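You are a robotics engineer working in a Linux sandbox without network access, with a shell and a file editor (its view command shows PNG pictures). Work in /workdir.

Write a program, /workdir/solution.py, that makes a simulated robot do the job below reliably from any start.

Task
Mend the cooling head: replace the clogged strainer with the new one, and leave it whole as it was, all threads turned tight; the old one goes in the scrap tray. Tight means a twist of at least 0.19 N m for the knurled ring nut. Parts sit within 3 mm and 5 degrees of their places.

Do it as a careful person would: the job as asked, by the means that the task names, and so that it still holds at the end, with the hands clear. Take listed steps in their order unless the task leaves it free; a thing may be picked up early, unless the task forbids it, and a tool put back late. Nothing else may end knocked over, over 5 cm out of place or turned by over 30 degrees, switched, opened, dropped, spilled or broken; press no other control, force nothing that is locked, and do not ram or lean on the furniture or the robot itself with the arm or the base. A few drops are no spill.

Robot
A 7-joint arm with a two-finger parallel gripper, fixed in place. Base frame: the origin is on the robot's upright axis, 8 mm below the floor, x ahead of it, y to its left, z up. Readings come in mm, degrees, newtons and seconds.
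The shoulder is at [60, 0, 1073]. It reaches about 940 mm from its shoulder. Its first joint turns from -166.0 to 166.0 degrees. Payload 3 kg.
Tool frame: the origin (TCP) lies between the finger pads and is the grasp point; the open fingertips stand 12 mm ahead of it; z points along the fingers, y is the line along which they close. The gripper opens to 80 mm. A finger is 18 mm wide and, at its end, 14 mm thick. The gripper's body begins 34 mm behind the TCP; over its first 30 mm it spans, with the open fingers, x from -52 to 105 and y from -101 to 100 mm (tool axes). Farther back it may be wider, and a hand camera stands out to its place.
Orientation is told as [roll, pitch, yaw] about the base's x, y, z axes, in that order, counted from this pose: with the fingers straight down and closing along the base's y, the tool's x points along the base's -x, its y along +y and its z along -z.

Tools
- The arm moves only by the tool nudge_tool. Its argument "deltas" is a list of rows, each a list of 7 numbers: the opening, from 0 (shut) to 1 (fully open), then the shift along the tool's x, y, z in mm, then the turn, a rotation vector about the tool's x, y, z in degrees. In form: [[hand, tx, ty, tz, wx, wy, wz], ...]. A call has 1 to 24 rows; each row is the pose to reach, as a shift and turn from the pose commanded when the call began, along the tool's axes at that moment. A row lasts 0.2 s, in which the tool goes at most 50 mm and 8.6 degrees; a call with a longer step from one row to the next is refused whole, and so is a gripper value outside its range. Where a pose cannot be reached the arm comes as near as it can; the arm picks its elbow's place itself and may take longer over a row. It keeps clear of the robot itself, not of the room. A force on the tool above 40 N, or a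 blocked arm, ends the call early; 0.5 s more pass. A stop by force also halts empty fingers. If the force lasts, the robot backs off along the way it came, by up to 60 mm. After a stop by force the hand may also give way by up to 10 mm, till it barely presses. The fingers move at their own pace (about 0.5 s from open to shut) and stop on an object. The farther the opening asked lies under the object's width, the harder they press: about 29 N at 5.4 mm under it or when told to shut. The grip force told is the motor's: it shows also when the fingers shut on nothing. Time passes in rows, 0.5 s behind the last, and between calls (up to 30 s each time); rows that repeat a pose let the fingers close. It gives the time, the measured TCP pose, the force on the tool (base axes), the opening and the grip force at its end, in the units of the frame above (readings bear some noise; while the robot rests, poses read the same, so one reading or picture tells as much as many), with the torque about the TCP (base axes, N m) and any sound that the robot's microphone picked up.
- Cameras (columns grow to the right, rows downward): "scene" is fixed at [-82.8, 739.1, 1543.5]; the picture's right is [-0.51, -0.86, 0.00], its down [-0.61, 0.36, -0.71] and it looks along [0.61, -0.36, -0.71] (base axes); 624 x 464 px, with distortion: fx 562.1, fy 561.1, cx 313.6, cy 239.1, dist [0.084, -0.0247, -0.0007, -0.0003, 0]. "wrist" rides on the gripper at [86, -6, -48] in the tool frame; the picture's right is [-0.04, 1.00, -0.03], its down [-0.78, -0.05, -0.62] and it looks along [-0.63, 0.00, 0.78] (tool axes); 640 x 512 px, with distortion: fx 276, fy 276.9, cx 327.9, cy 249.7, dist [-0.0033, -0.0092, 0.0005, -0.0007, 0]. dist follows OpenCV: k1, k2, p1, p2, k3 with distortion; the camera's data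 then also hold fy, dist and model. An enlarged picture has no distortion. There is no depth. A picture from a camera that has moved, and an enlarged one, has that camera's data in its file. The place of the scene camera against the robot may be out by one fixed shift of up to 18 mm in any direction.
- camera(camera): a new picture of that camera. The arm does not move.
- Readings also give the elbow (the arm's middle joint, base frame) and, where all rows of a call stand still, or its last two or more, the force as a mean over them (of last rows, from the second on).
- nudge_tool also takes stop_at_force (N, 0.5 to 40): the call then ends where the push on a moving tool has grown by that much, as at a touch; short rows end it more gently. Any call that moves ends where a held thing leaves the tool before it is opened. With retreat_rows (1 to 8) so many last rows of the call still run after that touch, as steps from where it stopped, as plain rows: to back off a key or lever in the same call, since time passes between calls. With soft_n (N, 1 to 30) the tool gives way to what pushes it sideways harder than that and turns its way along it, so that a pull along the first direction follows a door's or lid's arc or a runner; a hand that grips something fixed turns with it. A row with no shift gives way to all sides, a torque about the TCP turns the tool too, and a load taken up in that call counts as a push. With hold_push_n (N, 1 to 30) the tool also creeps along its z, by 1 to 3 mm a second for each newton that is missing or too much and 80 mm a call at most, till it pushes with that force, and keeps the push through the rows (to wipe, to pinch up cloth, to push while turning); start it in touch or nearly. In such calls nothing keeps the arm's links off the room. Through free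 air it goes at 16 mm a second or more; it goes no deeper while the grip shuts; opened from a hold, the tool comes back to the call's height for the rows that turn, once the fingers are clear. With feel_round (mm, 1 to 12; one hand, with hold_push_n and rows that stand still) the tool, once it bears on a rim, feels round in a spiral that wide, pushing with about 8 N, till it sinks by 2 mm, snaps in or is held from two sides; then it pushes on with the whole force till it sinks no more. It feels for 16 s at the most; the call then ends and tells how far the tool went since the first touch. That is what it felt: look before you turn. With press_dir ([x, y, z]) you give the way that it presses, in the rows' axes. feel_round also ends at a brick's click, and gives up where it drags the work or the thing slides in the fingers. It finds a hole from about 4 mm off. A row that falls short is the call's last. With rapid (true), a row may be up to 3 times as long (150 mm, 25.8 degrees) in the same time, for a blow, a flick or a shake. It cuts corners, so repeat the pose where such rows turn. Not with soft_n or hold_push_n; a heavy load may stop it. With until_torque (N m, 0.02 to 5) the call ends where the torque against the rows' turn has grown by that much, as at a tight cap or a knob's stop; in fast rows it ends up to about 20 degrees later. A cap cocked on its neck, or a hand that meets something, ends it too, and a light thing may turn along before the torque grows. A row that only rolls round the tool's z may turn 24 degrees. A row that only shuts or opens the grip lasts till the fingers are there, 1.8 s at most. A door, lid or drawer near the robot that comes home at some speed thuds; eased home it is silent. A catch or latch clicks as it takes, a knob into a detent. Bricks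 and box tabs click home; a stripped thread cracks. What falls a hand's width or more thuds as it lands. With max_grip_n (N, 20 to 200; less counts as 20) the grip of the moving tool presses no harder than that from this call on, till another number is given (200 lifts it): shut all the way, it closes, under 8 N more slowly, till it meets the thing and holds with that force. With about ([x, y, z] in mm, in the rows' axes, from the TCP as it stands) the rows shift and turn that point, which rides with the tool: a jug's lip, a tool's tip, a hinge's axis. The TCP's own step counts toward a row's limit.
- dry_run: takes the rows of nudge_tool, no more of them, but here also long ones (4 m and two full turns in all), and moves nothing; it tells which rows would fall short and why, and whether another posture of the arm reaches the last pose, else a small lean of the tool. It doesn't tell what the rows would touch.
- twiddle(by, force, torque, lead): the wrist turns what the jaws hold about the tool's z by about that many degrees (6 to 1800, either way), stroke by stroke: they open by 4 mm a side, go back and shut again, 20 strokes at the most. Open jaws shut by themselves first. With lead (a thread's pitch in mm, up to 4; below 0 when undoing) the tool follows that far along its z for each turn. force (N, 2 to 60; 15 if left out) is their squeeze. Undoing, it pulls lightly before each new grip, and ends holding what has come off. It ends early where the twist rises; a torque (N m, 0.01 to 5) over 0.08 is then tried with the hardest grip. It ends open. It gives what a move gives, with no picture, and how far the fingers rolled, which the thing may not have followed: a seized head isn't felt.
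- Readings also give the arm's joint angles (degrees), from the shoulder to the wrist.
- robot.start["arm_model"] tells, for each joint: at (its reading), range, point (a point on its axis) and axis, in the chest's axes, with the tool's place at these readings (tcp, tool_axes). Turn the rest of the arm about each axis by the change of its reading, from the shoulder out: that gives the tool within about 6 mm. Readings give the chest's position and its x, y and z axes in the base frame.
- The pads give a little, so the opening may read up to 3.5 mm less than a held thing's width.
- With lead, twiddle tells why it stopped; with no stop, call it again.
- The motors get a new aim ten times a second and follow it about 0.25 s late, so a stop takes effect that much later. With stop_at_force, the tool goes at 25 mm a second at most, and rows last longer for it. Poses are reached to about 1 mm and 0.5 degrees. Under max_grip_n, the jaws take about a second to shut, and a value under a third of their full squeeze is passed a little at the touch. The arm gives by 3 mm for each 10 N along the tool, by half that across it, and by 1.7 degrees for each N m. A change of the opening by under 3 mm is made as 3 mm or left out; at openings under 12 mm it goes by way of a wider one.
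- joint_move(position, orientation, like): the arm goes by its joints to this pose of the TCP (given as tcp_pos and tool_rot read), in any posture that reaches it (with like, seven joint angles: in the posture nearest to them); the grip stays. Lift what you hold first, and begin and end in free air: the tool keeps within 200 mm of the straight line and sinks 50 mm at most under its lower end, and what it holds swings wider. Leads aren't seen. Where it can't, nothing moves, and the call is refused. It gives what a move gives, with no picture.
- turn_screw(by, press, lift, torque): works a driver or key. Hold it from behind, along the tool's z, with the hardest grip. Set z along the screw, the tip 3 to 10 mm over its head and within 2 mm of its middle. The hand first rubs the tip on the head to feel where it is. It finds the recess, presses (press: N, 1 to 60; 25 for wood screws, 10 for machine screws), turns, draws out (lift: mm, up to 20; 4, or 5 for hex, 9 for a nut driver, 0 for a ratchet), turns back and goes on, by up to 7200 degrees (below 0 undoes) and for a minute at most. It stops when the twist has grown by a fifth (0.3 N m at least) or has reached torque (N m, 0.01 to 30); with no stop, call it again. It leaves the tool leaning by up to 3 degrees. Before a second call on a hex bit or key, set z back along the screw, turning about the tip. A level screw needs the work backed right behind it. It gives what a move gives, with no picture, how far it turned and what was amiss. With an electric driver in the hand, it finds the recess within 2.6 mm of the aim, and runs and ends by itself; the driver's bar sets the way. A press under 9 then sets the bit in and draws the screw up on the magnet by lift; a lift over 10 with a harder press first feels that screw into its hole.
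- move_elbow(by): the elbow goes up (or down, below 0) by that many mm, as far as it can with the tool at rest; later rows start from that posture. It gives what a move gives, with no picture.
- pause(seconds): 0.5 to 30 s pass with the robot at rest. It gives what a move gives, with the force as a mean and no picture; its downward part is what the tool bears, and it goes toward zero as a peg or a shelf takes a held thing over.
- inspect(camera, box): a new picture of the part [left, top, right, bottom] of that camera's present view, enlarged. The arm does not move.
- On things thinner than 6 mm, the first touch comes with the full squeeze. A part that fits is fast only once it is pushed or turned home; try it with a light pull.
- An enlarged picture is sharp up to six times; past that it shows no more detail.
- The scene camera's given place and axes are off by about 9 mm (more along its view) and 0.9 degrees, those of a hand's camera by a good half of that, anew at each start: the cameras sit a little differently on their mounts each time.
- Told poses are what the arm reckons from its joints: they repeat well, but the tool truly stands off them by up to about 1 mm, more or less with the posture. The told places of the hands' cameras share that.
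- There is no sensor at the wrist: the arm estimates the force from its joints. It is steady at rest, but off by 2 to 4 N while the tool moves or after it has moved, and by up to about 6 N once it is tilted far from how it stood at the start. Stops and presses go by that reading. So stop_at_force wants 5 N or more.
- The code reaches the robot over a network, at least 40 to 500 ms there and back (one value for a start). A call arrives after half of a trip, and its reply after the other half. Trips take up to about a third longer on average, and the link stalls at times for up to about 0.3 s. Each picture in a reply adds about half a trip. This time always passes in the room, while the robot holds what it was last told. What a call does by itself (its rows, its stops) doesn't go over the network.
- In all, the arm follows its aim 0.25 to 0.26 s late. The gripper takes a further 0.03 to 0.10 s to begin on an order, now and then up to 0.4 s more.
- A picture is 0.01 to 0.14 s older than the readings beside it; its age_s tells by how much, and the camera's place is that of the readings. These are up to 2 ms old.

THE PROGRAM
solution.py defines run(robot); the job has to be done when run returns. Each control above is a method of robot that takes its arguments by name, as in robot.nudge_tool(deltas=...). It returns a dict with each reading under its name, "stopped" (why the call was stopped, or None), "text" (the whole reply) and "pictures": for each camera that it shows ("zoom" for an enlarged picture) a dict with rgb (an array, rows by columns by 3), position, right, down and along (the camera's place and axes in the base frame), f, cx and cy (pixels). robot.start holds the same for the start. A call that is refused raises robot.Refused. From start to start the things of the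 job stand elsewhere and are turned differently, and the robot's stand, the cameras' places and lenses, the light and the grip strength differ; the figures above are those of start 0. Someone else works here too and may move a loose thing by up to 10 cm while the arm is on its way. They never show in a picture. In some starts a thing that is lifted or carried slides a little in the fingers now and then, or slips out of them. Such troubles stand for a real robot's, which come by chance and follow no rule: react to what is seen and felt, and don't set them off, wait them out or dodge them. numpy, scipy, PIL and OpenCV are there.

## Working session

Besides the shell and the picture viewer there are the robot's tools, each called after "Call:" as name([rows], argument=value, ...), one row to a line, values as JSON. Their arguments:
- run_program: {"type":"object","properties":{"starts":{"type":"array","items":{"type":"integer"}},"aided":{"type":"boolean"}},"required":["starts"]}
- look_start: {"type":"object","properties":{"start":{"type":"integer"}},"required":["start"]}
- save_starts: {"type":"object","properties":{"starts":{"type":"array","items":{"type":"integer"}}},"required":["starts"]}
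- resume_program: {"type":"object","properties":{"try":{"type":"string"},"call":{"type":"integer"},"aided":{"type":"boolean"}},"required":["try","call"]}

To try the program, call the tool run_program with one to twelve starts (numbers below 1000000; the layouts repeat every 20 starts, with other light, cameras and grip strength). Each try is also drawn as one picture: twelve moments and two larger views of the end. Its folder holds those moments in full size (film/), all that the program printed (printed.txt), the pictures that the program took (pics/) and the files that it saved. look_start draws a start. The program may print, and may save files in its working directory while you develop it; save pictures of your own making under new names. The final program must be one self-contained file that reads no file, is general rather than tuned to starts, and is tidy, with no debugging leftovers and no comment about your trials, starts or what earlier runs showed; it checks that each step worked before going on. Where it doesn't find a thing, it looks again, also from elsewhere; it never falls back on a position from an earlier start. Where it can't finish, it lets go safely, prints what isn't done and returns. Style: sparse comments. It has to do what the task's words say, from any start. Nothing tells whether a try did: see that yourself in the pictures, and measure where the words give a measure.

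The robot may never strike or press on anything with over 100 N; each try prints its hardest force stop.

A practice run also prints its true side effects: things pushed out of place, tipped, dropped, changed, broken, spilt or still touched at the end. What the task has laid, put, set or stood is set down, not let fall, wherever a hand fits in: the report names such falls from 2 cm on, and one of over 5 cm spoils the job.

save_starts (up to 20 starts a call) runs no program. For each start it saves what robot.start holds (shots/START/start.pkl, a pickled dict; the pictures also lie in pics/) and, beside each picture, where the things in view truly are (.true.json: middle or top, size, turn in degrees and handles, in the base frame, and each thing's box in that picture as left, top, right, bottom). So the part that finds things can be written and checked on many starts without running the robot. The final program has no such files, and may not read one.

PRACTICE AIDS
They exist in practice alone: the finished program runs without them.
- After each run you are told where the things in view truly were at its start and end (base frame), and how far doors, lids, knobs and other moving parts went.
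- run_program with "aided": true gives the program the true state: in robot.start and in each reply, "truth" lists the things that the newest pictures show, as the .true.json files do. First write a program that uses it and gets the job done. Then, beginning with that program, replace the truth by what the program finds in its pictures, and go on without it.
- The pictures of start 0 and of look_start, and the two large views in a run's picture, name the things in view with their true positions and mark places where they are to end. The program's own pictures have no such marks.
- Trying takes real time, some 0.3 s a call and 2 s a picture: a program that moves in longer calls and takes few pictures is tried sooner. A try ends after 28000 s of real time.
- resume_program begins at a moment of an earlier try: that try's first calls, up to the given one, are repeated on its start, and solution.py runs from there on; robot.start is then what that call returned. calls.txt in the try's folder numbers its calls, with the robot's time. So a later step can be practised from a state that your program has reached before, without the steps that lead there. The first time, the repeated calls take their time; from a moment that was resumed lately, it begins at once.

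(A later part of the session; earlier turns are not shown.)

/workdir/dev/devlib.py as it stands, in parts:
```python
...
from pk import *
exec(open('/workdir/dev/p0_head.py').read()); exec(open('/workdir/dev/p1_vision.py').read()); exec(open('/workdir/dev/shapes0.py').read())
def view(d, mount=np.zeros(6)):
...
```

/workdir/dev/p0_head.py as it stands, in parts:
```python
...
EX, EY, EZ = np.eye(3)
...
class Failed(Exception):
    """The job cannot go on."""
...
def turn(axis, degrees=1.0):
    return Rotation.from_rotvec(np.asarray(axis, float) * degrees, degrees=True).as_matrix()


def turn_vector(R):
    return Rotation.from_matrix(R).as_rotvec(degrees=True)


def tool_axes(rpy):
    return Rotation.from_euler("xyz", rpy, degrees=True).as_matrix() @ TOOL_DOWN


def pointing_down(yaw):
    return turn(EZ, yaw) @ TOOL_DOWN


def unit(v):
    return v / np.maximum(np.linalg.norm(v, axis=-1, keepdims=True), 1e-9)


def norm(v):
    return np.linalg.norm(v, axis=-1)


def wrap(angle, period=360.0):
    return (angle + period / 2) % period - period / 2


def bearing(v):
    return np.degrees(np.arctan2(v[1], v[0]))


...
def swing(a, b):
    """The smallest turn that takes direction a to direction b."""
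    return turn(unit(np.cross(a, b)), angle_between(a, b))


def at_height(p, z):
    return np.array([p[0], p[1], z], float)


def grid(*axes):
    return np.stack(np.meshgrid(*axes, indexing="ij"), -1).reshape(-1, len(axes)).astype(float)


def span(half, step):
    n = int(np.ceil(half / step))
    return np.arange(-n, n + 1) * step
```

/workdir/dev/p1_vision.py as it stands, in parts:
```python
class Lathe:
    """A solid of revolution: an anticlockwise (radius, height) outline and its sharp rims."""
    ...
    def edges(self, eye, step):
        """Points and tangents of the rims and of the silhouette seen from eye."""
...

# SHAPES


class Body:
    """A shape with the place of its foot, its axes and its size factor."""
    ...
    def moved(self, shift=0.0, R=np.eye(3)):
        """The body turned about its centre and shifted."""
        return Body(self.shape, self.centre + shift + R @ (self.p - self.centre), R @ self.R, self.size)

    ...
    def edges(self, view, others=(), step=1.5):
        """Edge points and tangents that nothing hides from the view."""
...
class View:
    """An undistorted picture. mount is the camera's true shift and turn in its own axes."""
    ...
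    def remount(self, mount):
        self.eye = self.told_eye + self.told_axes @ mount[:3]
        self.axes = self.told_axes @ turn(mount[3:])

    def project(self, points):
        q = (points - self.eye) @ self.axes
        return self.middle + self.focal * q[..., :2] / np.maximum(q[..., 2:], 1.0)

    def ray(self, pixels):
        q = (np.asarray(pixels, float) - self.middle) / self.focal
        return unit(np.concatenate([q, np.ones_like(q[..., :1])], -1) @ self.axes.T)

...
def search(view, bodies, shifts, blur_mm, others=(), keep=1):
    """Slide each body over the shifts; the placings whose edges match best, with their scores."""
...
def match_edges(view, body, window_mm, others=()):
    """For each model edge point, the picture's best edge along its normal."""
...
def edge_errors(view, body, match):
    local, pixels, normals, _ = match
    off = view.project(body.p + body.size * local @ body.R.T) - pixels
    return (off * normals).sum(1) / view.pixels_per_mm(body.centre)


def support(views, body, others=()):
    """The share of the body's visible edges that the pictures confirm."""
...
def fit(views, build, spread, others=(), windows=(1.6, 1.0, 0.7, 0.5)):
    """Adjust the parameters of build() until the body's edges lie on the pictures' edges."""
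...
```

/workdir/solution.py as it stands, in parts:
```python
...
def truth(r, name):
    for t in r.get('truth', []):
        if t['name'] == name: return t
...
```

View /tmp/a.png

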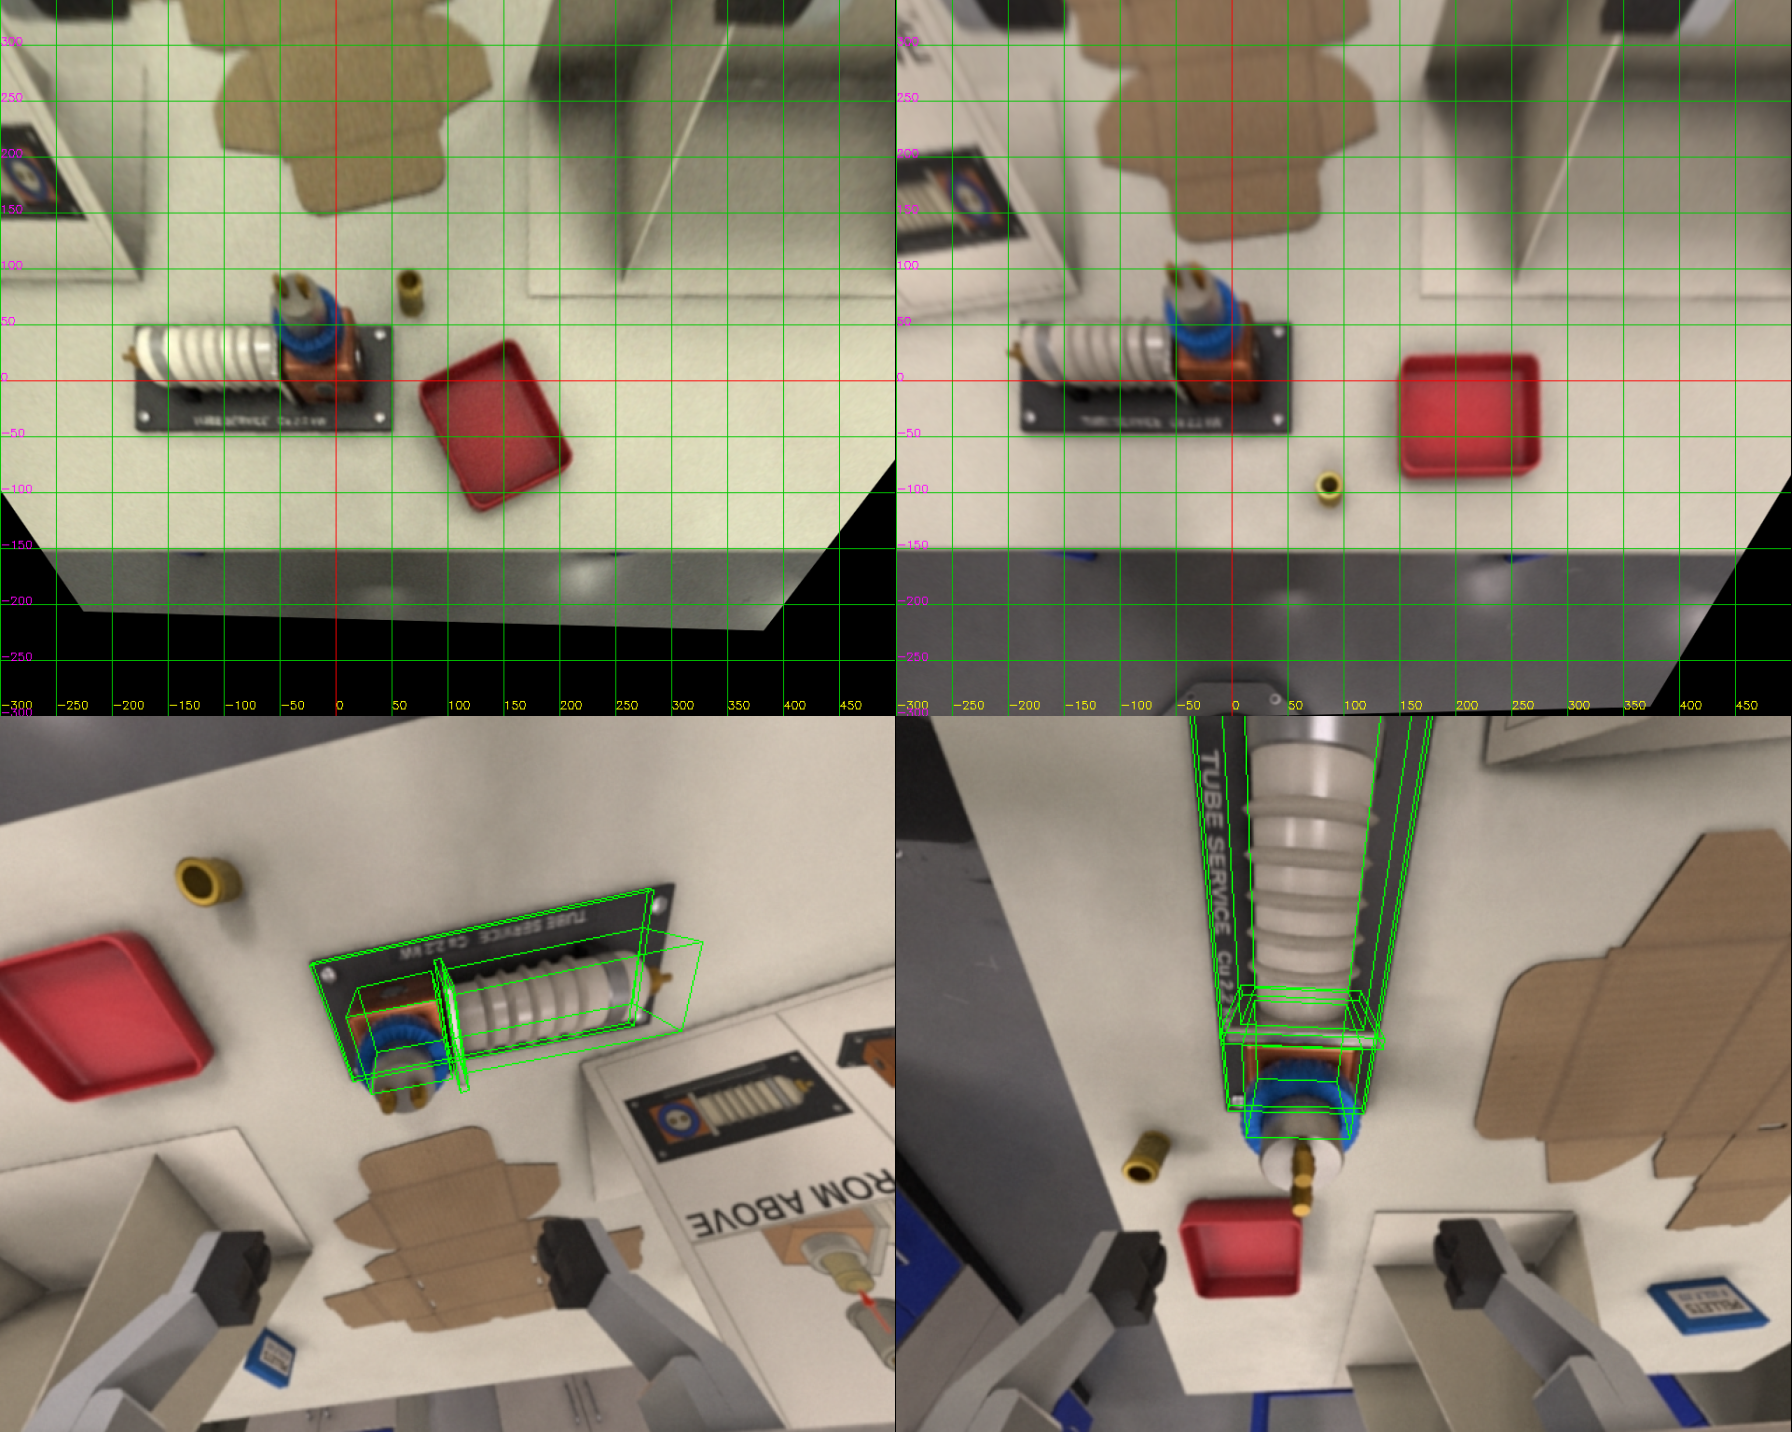

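```bash
cd /workdir/dev && python3 - <<'EOF'
s = open('p1_vision.py').read()
s = s.replace("# SHAPES\n", '''# Proportions of the parts in mm; their common size factor is measured at each start.
NIPPLE = [(0, 30), (3.2, 30), (3.2, 34.5), (4, 34.6), (2.77, 43.05), (0, 43.05)]
CAP = [Lathe([(11.6, 0), (17.86, 0), (17.86, 2.95), (15.1, 2.95), (15.1, 29), (13.78, 30), (0, 30),
              (0, 20), (11.6, 20)], [0, 1, 2, 3, 5]), Lathe(NIPPLE, [3, 4], 7), Lathe(NIPPLE, [3, 4], -7)]
NUT = [Lathe([(19.65, 0), (23.35, 0), (23.35, 15), (16.36, 15), (16.36, 8), (19.65, 8)], [0, 1, 2, 3])]
STRAINER = [Lathe([(7.33, 0), (9.84, 0), (10.9, 1.18), (10.9, 28.82), (9.84, 30), (7.33, 30)], [0, 1, 2, 3, 4, 5])]
NECK = [Lathe([(11.5, 0), (18.62, 0), (18.62, 10.8), (17.53, 11.8), (12.55, 11.8), (11.5, 10.6)], [1, 3, 4, 5])]
NECK_TOP, NUT_SEAT, STRAINER_SEAT = 72.0, 66.6, 59.8
HEAD_BOXES = [[(-182, -47, 0), (51, 47, 10)], [(-26, -26, 0), (26, 26, 60)],
              [(-34, -33, 0), (-27, 33, 66)], [(-168, -25, 0), (-34, 25, 59)]]
''')
open('p1_vision.py', 'w').write(s)
EOF
cat > p2_colour.py <<'EOF'
# Hue range in degrees, least saturation, most brightness against the bench.
COLOURS = {"blue": (190, 255, 0.45, 9), "brass": (33, 68, 0.45, 9), "red": (325, 382, 0.5, 9),
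           "green": (55, 175, 0.14, 0.55)}


def colour_mask(view, colour, stricter=0.0):
    rgb = cv2.GaussianBlur(view.rgb.astype(np.float32), (0, 0), 1.0) + 1
    few = rgb[::4, ::4].reshape(-1, 3)
    greyness = few.min(1) / few.max(1)
    few = few[greyness >= min(0.72, np.quantile(greyness, 0.9))]
    white = np.median(few[few.sum(1) >= np.quantile(few.sum(1), 0.6)], axis=0)
    hue, saturation, value = cv2.split(cv2.cvtColor(rgb / white, cv2.COLOR_RGB2HSV))
    low, high, least, most = COLOURS[colour]
    return ((hue - low) % 360 < high - low) & (saturation > least + stricter) & (value < most) & (value > 0.06)


def blobs(mask, least=6):
    """The pixels of each connected patch."""
    mask = cv2.morphologyEx(mask.astype(np.uint8), cv2.MORPH_CLOSE, np.ones((3, 3), np.uint8))
    count, labels, stats, _ = cv2.connectedComponentsWithStats(mask)
    return [np.argwhere(labels == i)[:, ::-1].astype(np.float32) for i in range(1, count) if stats[i, 4] >= least]


def colour_share(view, body, colour, others=()):
    """How much of the body's visible outline is filled with the colour."""
    points = body.edges(view, others)[0]
    if len(points) < 5:
        return 0.0
    inside = np.zeros(view.rgb.shape[:2], np.uint8)
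    cv2.fillConvexPoly(inside, cv2.convexHull(view.project(points).astype(np.int32)), 1)
    return colour_mask(view, colour)[inside > 0].mean()


def nipples(cap):
    return Body(CAP[1:], cap.p, cap.R, cap.size)


def closed_head(nut_rise=0.0):
    """The cap with the nut round it, as one shape."""
    return CAP + [Lathe(NUT[0].outline + [0, NUT_SEAT - NECK_TOP + nut_rise], NUT[0].rims)]


def view_shifts(view, point, across, step, deep, deep_step):
    """A grid of shifts across and along the line of sight to the point."""
    sight = unit(point - view.eye)
    axes = swing(view.axes[:, 2], sight) @ view.axes
    return grid(span(across, step), span(across, step), span(deep, deep_step)) @ axes.T


def match_head(view, guess, across, deep, spins):
    shifts = view_shifts(view, guess.centre, across, 1.25, deep, max(deep / 6, 3))
    found = search(view, [guess.moved(R=turn(EZ, a)) for a in spins], shifts, 0.8)
    if not found:
        return 0.0, guess
    start = found[0][1]
    body = fit([view], lambda x: start.moved(x[:3], turn(EZ, x[3])), [deep, deep, deep, 10])[0]
    return support([view], body), body


def calibrate(views, head, mount, cap_foot=None):
    """Fit the head's place and size and the camera's mount to several views of the closed head."""
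    spread = np.array([6, 6, 6, 0.6, 0.6, 0.6, 30, 30, 30 if cap_foot is None else 0.002, 10, 0.05])
    prior = np.array([*np.zeros(6), *head.p[:2], cap_foot or head.p[2], head.yaw, head.size])

    def build(x):
        for view in views:
            view.remount(x[:6])
        return Body(head.shape, x[6:9], turn(EZ, x[9]), x[10])

    def solve(x, matches, scale):
        def errors(trial):
            body = build(trial)
            parts = [edge_errors(v, body, m) * m[3] for v, m in zip(views, matches)]
            return np.concatenate(parts + [0.3 * (trial - prior) / spread])
        return least_squares(errors, x, x_scale=np.maximum(spread, 0.05), loss="soft_l1", f_scale=scale).x

    x = np.concatenate([mount, prior[6:]])
    alone = [match_head(view, head, 14, 18, [0])[1] for view in views]
    x = solve(x, [match_edges(view, body, 0.7) for view, body in zip(views, alone)], 0.3)
    for window in (1.0, 0.6, 0.5):
        body = build(x)
        x = solve(x, [match_edges(view, body, window) for view in views], 0.06)
    return build(x), x[:6]


EOF
cat > p3_arm.py <<'EOF'
class Arm:
    """Moves in the base frame and takes pictures."""

    def __init__(self, robot):
        self.robot, self.state = robot, robot.start
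        self.p, self.R = self.pose()
        self.opening = 80.0
        self.mount = np.zeros(6)
        self.shoulder = np.array(robot.start["chest position"]) + robot.start["arm_model"]["point"][0]
        self.idle_twists = []

    def pose(self):
        return np.array(self.state["tcp_pos"], float), tool_axes(self.state["tool_rot"])

    def gap(self):
        return self.state["finger_gap"]

    def twist(self):
        """The torque that resists a clockwise turn, less what the arm reads when it is free."""
        return self.state["wrist_torque"][2] - np.median(self.idle_twists[-40:])

    def outward(self, p):
        return bearing(p - self.shoulder)

    def split(self, p, R):
        """Lean and yaw of the tool, the yaw counted within the wrist's range."""
        lean = swing(-EZ, R[:, 2])
        middle = self.outward(p) + 45
        return turn_vector(lean), middle + wrap(bearing(-lean.T @ R[:, 0]) - middle)

    def line(self, start, end, step, turn_step=7.5):
        (lean0, yaw0), (lean1, yaw1) = self.split(*start), self.split(*end)
        n = max(norm(end[0] - start[0]) / step, (norm(lean1 - lean0) + abs(yaw1 - yaw0)) / turn_step, 1)
        return [(start[0] + t * (end[0] - start[0]),
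                 turn(lean0 + t * (lean1 - lean0)) @ pointing_down(yaw0 + t * (yaw1 - yaw0)))
                for t in np.linspace(0, 1, int(np.ceil(n)) + 1)[1:]]

    def row(self, p, R):
        return [self.opening / 80, *map(float, (p - self.p) @ self.R), *map(float, turn_vector(self.R.T @ R))]

    def send(self, rows, p, R, **limits):
        """Run rows that end at p, R and keep track of the commanded pose. False if they ended early."""
        self.state = self.robot.nudge_tool(deltas=rows, **limits)
        at, axes = self.pose()
        stopped = self.state["stopped"] or ""
        if "on the row's line" in stopped and norm(turn_vector(self.R.T @ R)) < 1:
            way = unit(p - self.p)
            p = self.p + way * ((at - self.p) @ way)
        elif stopped:
            p, R = at, axes
        short = norm(at - p) > 7 or norm(turn_vector(R.T @ axes)) > 3 or "out of reach" in self.state["text"]
        self.p, self.R = (at, axes) if short else (p, R)
        if not (stopped or short) and norm(np.array(self.state["contact_force"])) < 4 and norm(at - p) < 2:
            self.p, self.R = p + 0.25 * (at - p), R @ turn(turn_vector(R.T @ axes), 0.2)
            if self.opening > 0 and R[2, 2] < -0.99:
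                self.idle_twists.append(self.state["wrist_torque"][2])
        return not (stopped or short)

    def move(self, p, R=None, step=40.0, **limits):
        poses = self.line((self.p, self.R), (np.array(p, float), self.R if R is None else R), step)
        while poses:
            part, poses = poses[:22], poses[22:]
            if not self.send([self.row(*pose) for pose in part], *part[-1], **limits):
                return False
        return True

    def roll(self, degrees, step=22.0, **limits):
        """Turn about the tool's z; above 0 is clockwise as seen from the wrist."""
        angles = np.linspace(0, degrees, int(np.ceil(abs(degrees) / step)) + 1)[1:]
        rows = [[self.opening / 80, 0, 0, 0, 0, 0, float(a)] for a in angles]
        return self.send(rows, self.p, self.R @ turn(EZ, degrees), **limits)

    def jaws(self, opening):
        self.opening = float(np.clip(opening, 0, 80))
        self.send([self.row(self.p, self.R)] * 3, self.p, self.R)

    def look(self, camera="wrist"):
        picture = self.robot.camera(camera=camera)["pictures"][camera]
        return self.as_view(picture, camera)

    def as_view(self, picture, camera):
        return View(picture, self.mount, (*self.pose(), self.gap())) if camera == "wrist" else View(picture)

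    def zoom(self, point, radius, camera="wrist"):
        """An enlarged picture of the ball of that radius round the point."""
        start = self.robot.start
        data = start["pictures"][camera]
        lens = View(data, self.mount if camera == "wrist" else np.zeros(6))
        if camera == "wrist":
            p, R = self.pose()
            point = start["tcp_pos"] + tool_axes(start["tool_rot"]) @ R.T @ (point - p)
        ball = (point + radius * unit(grid(*[(-1, 0, 1)] * 3)) - lens.eye) @ lens.axes
        flat = np.clip(ball[:, :2] / np.maximum(ball[:, 2:], 1), -1.5, 1.5)
        k1, k2 = data["dist"][:2]
        r2 = (flat ** 2).sum(1, keepdims=True)
        pixels = lens.middle + lens.focal * flat * (1 + k1 * r2 + k2 * r2 ** 2)
        half = lens.extent / 2 * np.clip((np.ptp(pixels, axis=0) / lens.extent).max(), 1 / 6, 1)
        middle = np.clip((pixels.min(0) + pixels.max(0)) / 2, half, lens.extent - half)
        box = [int(round(v)) for v in (*(middle - half), *(middle + half))]
        return self.as_view(self.robot.inspect(camera=camera, box=box)["pictures"]["zoom"], camera)


EOF
cat > p4_job.py <<'EOF'
class Job:
    def __init__(self, robot):
        self.arm = Arm(robot)

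    def go(self, p, R=None, **how):
        if not self.arm.move(p, R, **how):
            raise Failed("the arm was stopped on its way")

    def spot_head(self, camera):
        """Look among the blue patches for the nut with the cap in it."""
        view = self.arm.look(camera)
        guesses = []
        for pixels in blobs(colour_mask(view, "blue"), 25):
            middle, sides, _ = cv2.minAreaRect(pixels)
            sight = view.ray(middle)
            rays = view.ray(pixels)
            width = np.ptp(rays @ unit(np.cross(sight, EZ))) + 0.5 / view.focal[0]
            point = view.eye + sight * 49 / width
            if norm(point - self.arm.shoulder) < 1100 and min(sides) > 0.35 * max(sides):
                guesses.append(point)
        best = 0.0, None
        for point in sorted(guesses, key=lambda p: norm(view.project(p) - view.extent / 2))[:5]:
            close = self.arm.zoom(point + 12 * EZ, 50, camera)
            guess = Body(closed_head(), point - 3 * EZ, size=1.03)
            score, head = match_head(close, guess, 12, 0.18 * norm(point - view.eye), range(0, 180, 20))
            if score > best[0] and colour_share(close, nipples(head), "brass") > 0.3:
                best = score, head
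            if best[0] > 0.7:
                break
        return best[1] if best[0] > 0.55 else None

    def find_head(self):
        arm = self.arm
        height = arm.p[2]
        for sweep in (0, 45, -45, 90, -90, 0):
            head = self.spot_head("scene")
            if head is not None:
                yaw = arm.outward(head.p)
                self.go(at_height(head.p - 130 * turn(EZ, yaw) @ EX, height), pointing_down(yaw))
                head = self.spot_head("wrist")
            if head is None:
                self.go(at_height(arm.shoulder + 480 * turn(EZ, sweep) @ EX, height), pointing_down(sweep))
                head = self.spot_head("wrist")
            if head is not None:
                return head
        raise Failed("the cooling head was not found")

    def measure_head(self, head):
        """Fix the neck's axis by views from all round, and its height by a touch on the nut."""
        arm = self.arm
        out = arm.outward(head.p)
        self.go(head.p + 130 * EZ, pointing_down(out))
        views = [arm.zoom(head.centre, 55)]
        head = match_head(views[0], head, 22, 30, [-10, 0, 10])[1]
        for yaw, aside in ((0, 45), (80, 0), (160, 0), (0, -45), (-80, 0)):
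            self.go(head.p + turn(EZ, out) @ [0, aside, 80], pointing_down(out + yaw))
            views.append(arm.zoom(head.centre - 4 * EZ, 42))
        head, arm.mount = calibrate(views, head, arm.mount)
        log('cal', head.p, head.yaw, head.size, arm.mount, [round(support([v], head), 2) for v in views])
        arm.opening = 37 * head.size
        nut_top = (NUT_SEAT + 15 - NECK_TOP) * head.size
        self.go(head.p + 66 * EZ, pointing_down(out))
        self.go(head.p + (nut_top + 27) * EZ, stop_at_force=10)
        arm.move(head.p + (nut_top - 3) * EZ, step=1.5, stop_at_force=7)
        shift = arm.pose()[0][2] - 12.1 - nut_top - head.p[2]
        arm.mount[:3] += shift * EZ @ views[0].told_axes
        head = head.moved(shift * EZ)
        log('touch', shift, head.p, arm.mount)
        return head


def run(robot):
    job = Job(robot); arm = job.arm
    head = job.find_head(); log('found', head.p, head.yaw)
    head = job.measure_head(head)
    out = arm.outward(head.p); yaw = out + wrap(head.yaw + 90 - out, 180); F = turn(EZ, yaw); o = head.p - 72 * head.size * EZ
    job.go(head.p + 90 * EZ); arm.opening = 80
    for d in ((-200, 0, 430), (-200, 70, 430), (-200, -70, 430), (-245, 0, 385), (-155, 0, 475)):
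        job.go(o + F @ d, turn(F @ EY, -18) @ pointing_down(yaw)); TAG[0] = 'stereo'; arm.look()
    for d in ((-60, -60, 300), (-20, -160, 250), (-20, 60, 250)):
        job.go(o + F @ d, pointing_down(yaw)); TAG[0] = 'over'; arm.look()
    sc = View(robot.start['pictures']['scene'])
    p = o + F @ [-100, 0, 200]; sight = unit(p - sc.eye); y = bearing(sight) + 90; y = out + wrap(y - out - 20, 180) + 20
    R = pointing_down(y); R = swing(R[:, 1] * np.sign(R[:, 1] @ sight), sight) @ R
    arm.move(p, R); TAG[0] = 'hand'; arm.zoom(p - 90 * R[:, 2] + 20 * R[:, 0], 130, 'scene')
    job.go(p, pointing_down(yaw))
    for q, R in ((p + F @ [100, 0, -100], pointing_down(yaw)), (p + F @ [400, 0, -100], pointing_down(yaw)), (p, pointing_down(yaw - 170))):
        r = robot.dry_run(deltas=[arm.row(q, R)]); log({k: v for k, v in r.items() if k != 'truth'})
    arm.roll(-190); arm.roll(240)
EOF
cat > hooks.py <<'EOF'


# ---- development hooks
import pickle, time, traceback
np.set_printoptions(precision=2, suppress=True, linewidth=200, legacy='1.25')
LOG = open('log.txt', 'w'); TAG = ['']
def log(*a): print(*a, file=LOG, flush=True)
class Spy:
    def __init__(s, robot): s.r = robot; s.start = robot.start; s.last = robot.start; s.n = 0; s.calls = 0; s.truth = {}
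    def __getattr__(s, name):
        def call(**kw):
            r = getattr(s.r, name)(**kw); s.calls += 1
            who = '/'.join(f.name for f in traceback.extract_stack()[:-1] if f.name not in ('run', '<module>', '_run_code', '_run_module_as_main', 'send', 'go', 'wrapped', '<lambda>', '<listcomp>'))
            for t in r.get('truth') or []: s.truth[t['name']] = t
            if name in ('camera', 'inspect'):
                s.n += 1; d = dict(r['pictures']['zoom' if name == 'inspect' else kw['camera']])
                d['png'] = cv2.imencode('.png', d.pop('rgb'))[1]; d['truth'] = r.get('truth'); d['camera'] = kw['camera']; d['who'] = who; d['mount'] = s.job.arm.mount.copy()
                d['state'] = {k: v for k, v in s.last.items() if k not in ('pictures', 'text', 'truth')}
                pickle.dump(d, open(f'pic_{s.n:02d}_{TAG[0] or name}.pkl', 'wb'))
                log(f'  #{s.calls} pic', s.n, who, [(t['name'][:5], t['centre'], t['yaw'], t['tilt']) for t in r.get('truth') or [] if 'ring nut' in t['name'] or 'water cap' in t['name'] or 'strainer' in t['name']])
            elif name == 'dry_run':
                log(f'  #{s.calls} dry', r['text'][:200].replace('\n', ' '))
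            else:
                s.last = l = r
                extra = [x[:150] for x in l['text'].split('\n') if x.split(':')[0] not in ('time','tcp_pos','tool_rot','contact_force','wrist_torque','finger_gap','grasp_force','joint angles','elbow','chest position','chest axes','mean force',"joints allow a turn about the tool's z of")]
                log(f'  #{s.calls}', who, 't', l['time'], 'p', l['tcp_pos'], 'rot', l['tool_rot'], 'F', l['contact_force'], 'Tz', l['wrist_torque'][2], 'gap', l['finger_gap'], l['grasp_force'], 'q7', l['joint angles'][6], extra or '')
            return r
        return call
_run = run; _init = Job.__init__
def _job_init(self, robot):
    robot.job = self; _init(self, robot)
Job.__init__ = _job_init
def run(robot):
    global SPY
    SPY = Spy(robot); _run(SPY); log('cpu', time.process_time())
EOF
cat > build <<'EOF'
#!/bin/bash
cd /workdir/dev; cat p0_head.py p1_vision.py p2_colour.py p3_arm.py p4_job.py "$@" > ../solution.py; python3 -m py_compile ../solution.py
EOF
chmod +x build; ./build hooks.py
```

```text
(no output)
```

Call:
run_program(starts=[15,22,17], aided=true)

```text
start 15: the program ran to its end; ended at 68 s after 45 calls; force stops 0; side effects: none; picture: runs/011_start15/film.png
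truly, at the start (base frame, mm): new strainer middle [755.0, 239.0, 745.0], turned 13.0 degrees; water cap middle [681.0, 310.0, 828.0], turned -47.0 degrees; knurled ring nut middle [681.0, 310.0, 807.0], turned -47.0 degrees; scrap tray top [816.0, 132.0, 733.0], turned 140.0 degrees
truly, at the end (base frame, mm): new strainer middle [755.0, 239.0, 745.0], turned 13.0 degrees; water cap middle [681.0, 310.0, 828.0], turned -47.0 degrees; knurled ring nut middle [681.0, 310.0, 807.0], turned -47.0 degrees; scrap tray top [816.0, 132.0, 733.0], turned 140.0 degrees; scrap tray middle [816.0, 132.0, 743.0], turned 140.0 degrees; brown mailer tuck flap middle [794.0, 414.0, 731.0], turned to -0.0 degrees (shut 90.0, open 0.0); brown mailer lid middle [851.0, 469.0, 731.0], turned to -0.0 degrees (shut 90.0, open 0.0); brown mailer right lid wing middle [786.0, 537.0, 731.0], turned to 0.0 degrees (shut 90.0, open 0.0); brown mailer left lid wing middle [916.0, 400.0, 731.0], turned to 0.0 degrees (shut 90.0, open 0.0)
truly, parts that move: brown mailer tuck flap turns from 90 (shut) to 0 (open) degrees: -0 at the start, -0 to -0 on the way, -0 at the end; brown mailer lid turns from 90 (shut) to 0 (open) degrees: -0 at the start, -0 to -0 on the way, -0 at the end; brown mailer right lid wing turns from 90 (shut) to 0 (open) degrees: 0 at the start, 0 to 0 on the way, 0 at the end; brown mailer left lid wing turns from 90 (shut) to 0 (open) degrees: 0 at the start, 0 to 0 on the way, 0 at the end; brown mailer back wall turns from 90 (shut) to 0 (open) degrees: -0 at the start, -0 to -0 on the way, -0 at the end; brown mailer right back ear turns from 90 (shut) to 0 (open) degrees: 0 at the start, 0 to 0 on the way, 0 at the end; brown mailer left back ear turns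 from 90 (shut) to 0 (open) degrees: 0 at the start, 0 to 0 on the way, 0 at the end; brown mailer right outer wall turns from 90 (shut) to 0 (open) degrees: -0 at the start, -0 to -0 on the way, -0 at the end

start 22: the program ran to its end; ended at 64 s after 45 calls; force stops 0; side effects: none; picture: runs/011_start22/film.png
truly, at the start (base frame, mm): new strainer middle [659.0, 473.0, 740.0], turned -103.0 degrees; water cap middle [514.0, 510.0, 820.0], turned -32.0 degrees; knurled ring nut middle [514.0, 510.0, 800.0], turned -32.0 degrees; scrap tray top [717.0, 380.0, 728.0], turned -40.0 degrees; scrap tray middle [717.0, 380.0, 738.0], turned -40.0 degrees
truly, at the end (base frame, mm): new strainer middle [659.0, 473.0, 740.0], turned -103.0 degrees; water cap middle [514.0, 510.0, 820.0], turned -32.0 degrees; knurled ring nut middle [514.0, 510.0, 800.0], turned -32.0 degrees; scrap tray top [717.0, 380.0, 728.0], turned -40.0 degrees; brown mailer tuck flap middle [582.0, 640.0, 726.0], turned to -0.0 degrees (shut 90.0, open 0.0); scrap tray middle [717.0, 380.0, 738.0], turned -40.0 degrees; brown mailer lid middle [631.0, 703.0, 726.0], turned to -0.0 degrees (shut 90.0, open 0.0); brown mailer left lid wing middle [705.0, 645.0, 726.0], turned to 0.0 degrees (shut 90.0, open 0.0); brown mailer right lid wing middle [556.0, 760.0, 726.0], turned to 0.0 degrees (shut 90.0, open 0.0); leaflet middle [293.0, 821.0, 857.0], turned -27.0 degrees
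truly, parts that move: brown mailer tuck flap turns from 90 (shut) to 0 (open) degrees: -0 at the start, -0 to -0 on the way, -0 at the end; brown mailer lid turns from 90 (shut) to 0 (open) degrees: -0 at the start, -0 to -0 on the way, -0 at the end; brown mailer left lid wing turns from 90 (shut) to 0 (open) degrees: 0 at the start, 0 to 0 on the way, 0 at the end; brown mailer right lid wing turns from 90 (shut) to 0 (open) degrees: 0 at the start, 0 to 0 on the way, 0 at the end; brown mailer back wall turns from 90 (shut) to 0 (open) degrees: -0 at the start, -0 to -0 on the way, -0 at the end; brown mailer left back ear turns from 90 (shut) to 0 (open) degrees: 0 at the start, 0 to 0 on the way, 0 at the end; brown mailer right back ear turns from 90 (shut) to 0 (open) degrees: 0 at the start, 0 to 0 on the way, 0 at the end; brown mailer left outer wall turns from 90 (shut) to 0 (open) degrees: -0 at the start, -0 to -0 on the way, -0 at the end

start 17: the program ran to its end; ended at 106 s after 62 calls; force stops 0; side effects: none; picture: runs/011_start17/film.png
truly, at the start (base frame, mm): new strainer middle [556.0, 290.0, 738.0], turned -24.0 degrees; water cap middle [567.0, 396.0, 822.0], turned -42.0 degrees; knurled ring nut middle [567.0, 396.0, 801.0], turned -42.0 degrees; scrap tray top [674.0, 255.0, 726.0], turned 155.0 degrees
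truly, at the end (base frame, mm): new strainer middle [556.0, 290.0, 738.0], turned -24.0 degrees; water cap middle [567.0, 396.0, 822.0], turned -42.0 degrees; knurled ring nut middle [567.0, 396.0, 801.0], turned -42.0 degrees; scrap tray top [674.0, 255.0, 726.0], turned 155.0 degrees; scrap tray middle [674.0, 255.0, 736.0], turned 155.0 degrees; brown mailer tuck flap middle [774.0, 500.0, 723.0], turned to -0.0 degrees (shut 90.0, open 0.0); brown mailer right lid wing middle [718.0, 610.0, 723.0], turned to 0.0 degrees (shut 90.0, open 0.0); brown mailer lid middle [805.0, 573.0, 723.0], turned to -0.0 degrees (shut 90.0, open 0.0)
truly, parts that move: brown mailer tuck flap turns from 90 (shut) to 0 (open) degrees: -0 at the start, -0 to -0 on the way, -0 at the end; brown mailer right lid wing turns from 90 (shut) to 0 (open) degrees: 0 at the start, 0 to 0 on the way, 0 at the end; brown mailer lid turns from 90 (shut) to 0 (open) degrees: -0 at the start, -0 to -0 on the way, -0 at the end; brown mailer right back ear turns from 90 (shut) to 0 (open) degrees: 0 at the start, 0 to 0 on the way, 0 at the end; brown mailer left lid wing turns from 90 (shut) to 0 (open) degrees: 0 at the start, 0 to 0 on the way, 0 at the end; brown mailer back wall turns from 90 (shut) to 0 (open) degrees: -0 at the start, -0 to -0 on the way, -0 at the end; brown mailer right inner wall turns from 90 (shut) to 0 (open) degrees: 0 at the start, 0 to 0 on the way, 0 at the end; brown mailer right wall top turns from 90 (shut) to 0 (open) degrees: 0 at the start, 0 to 0 on the way, 0 at the end
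```

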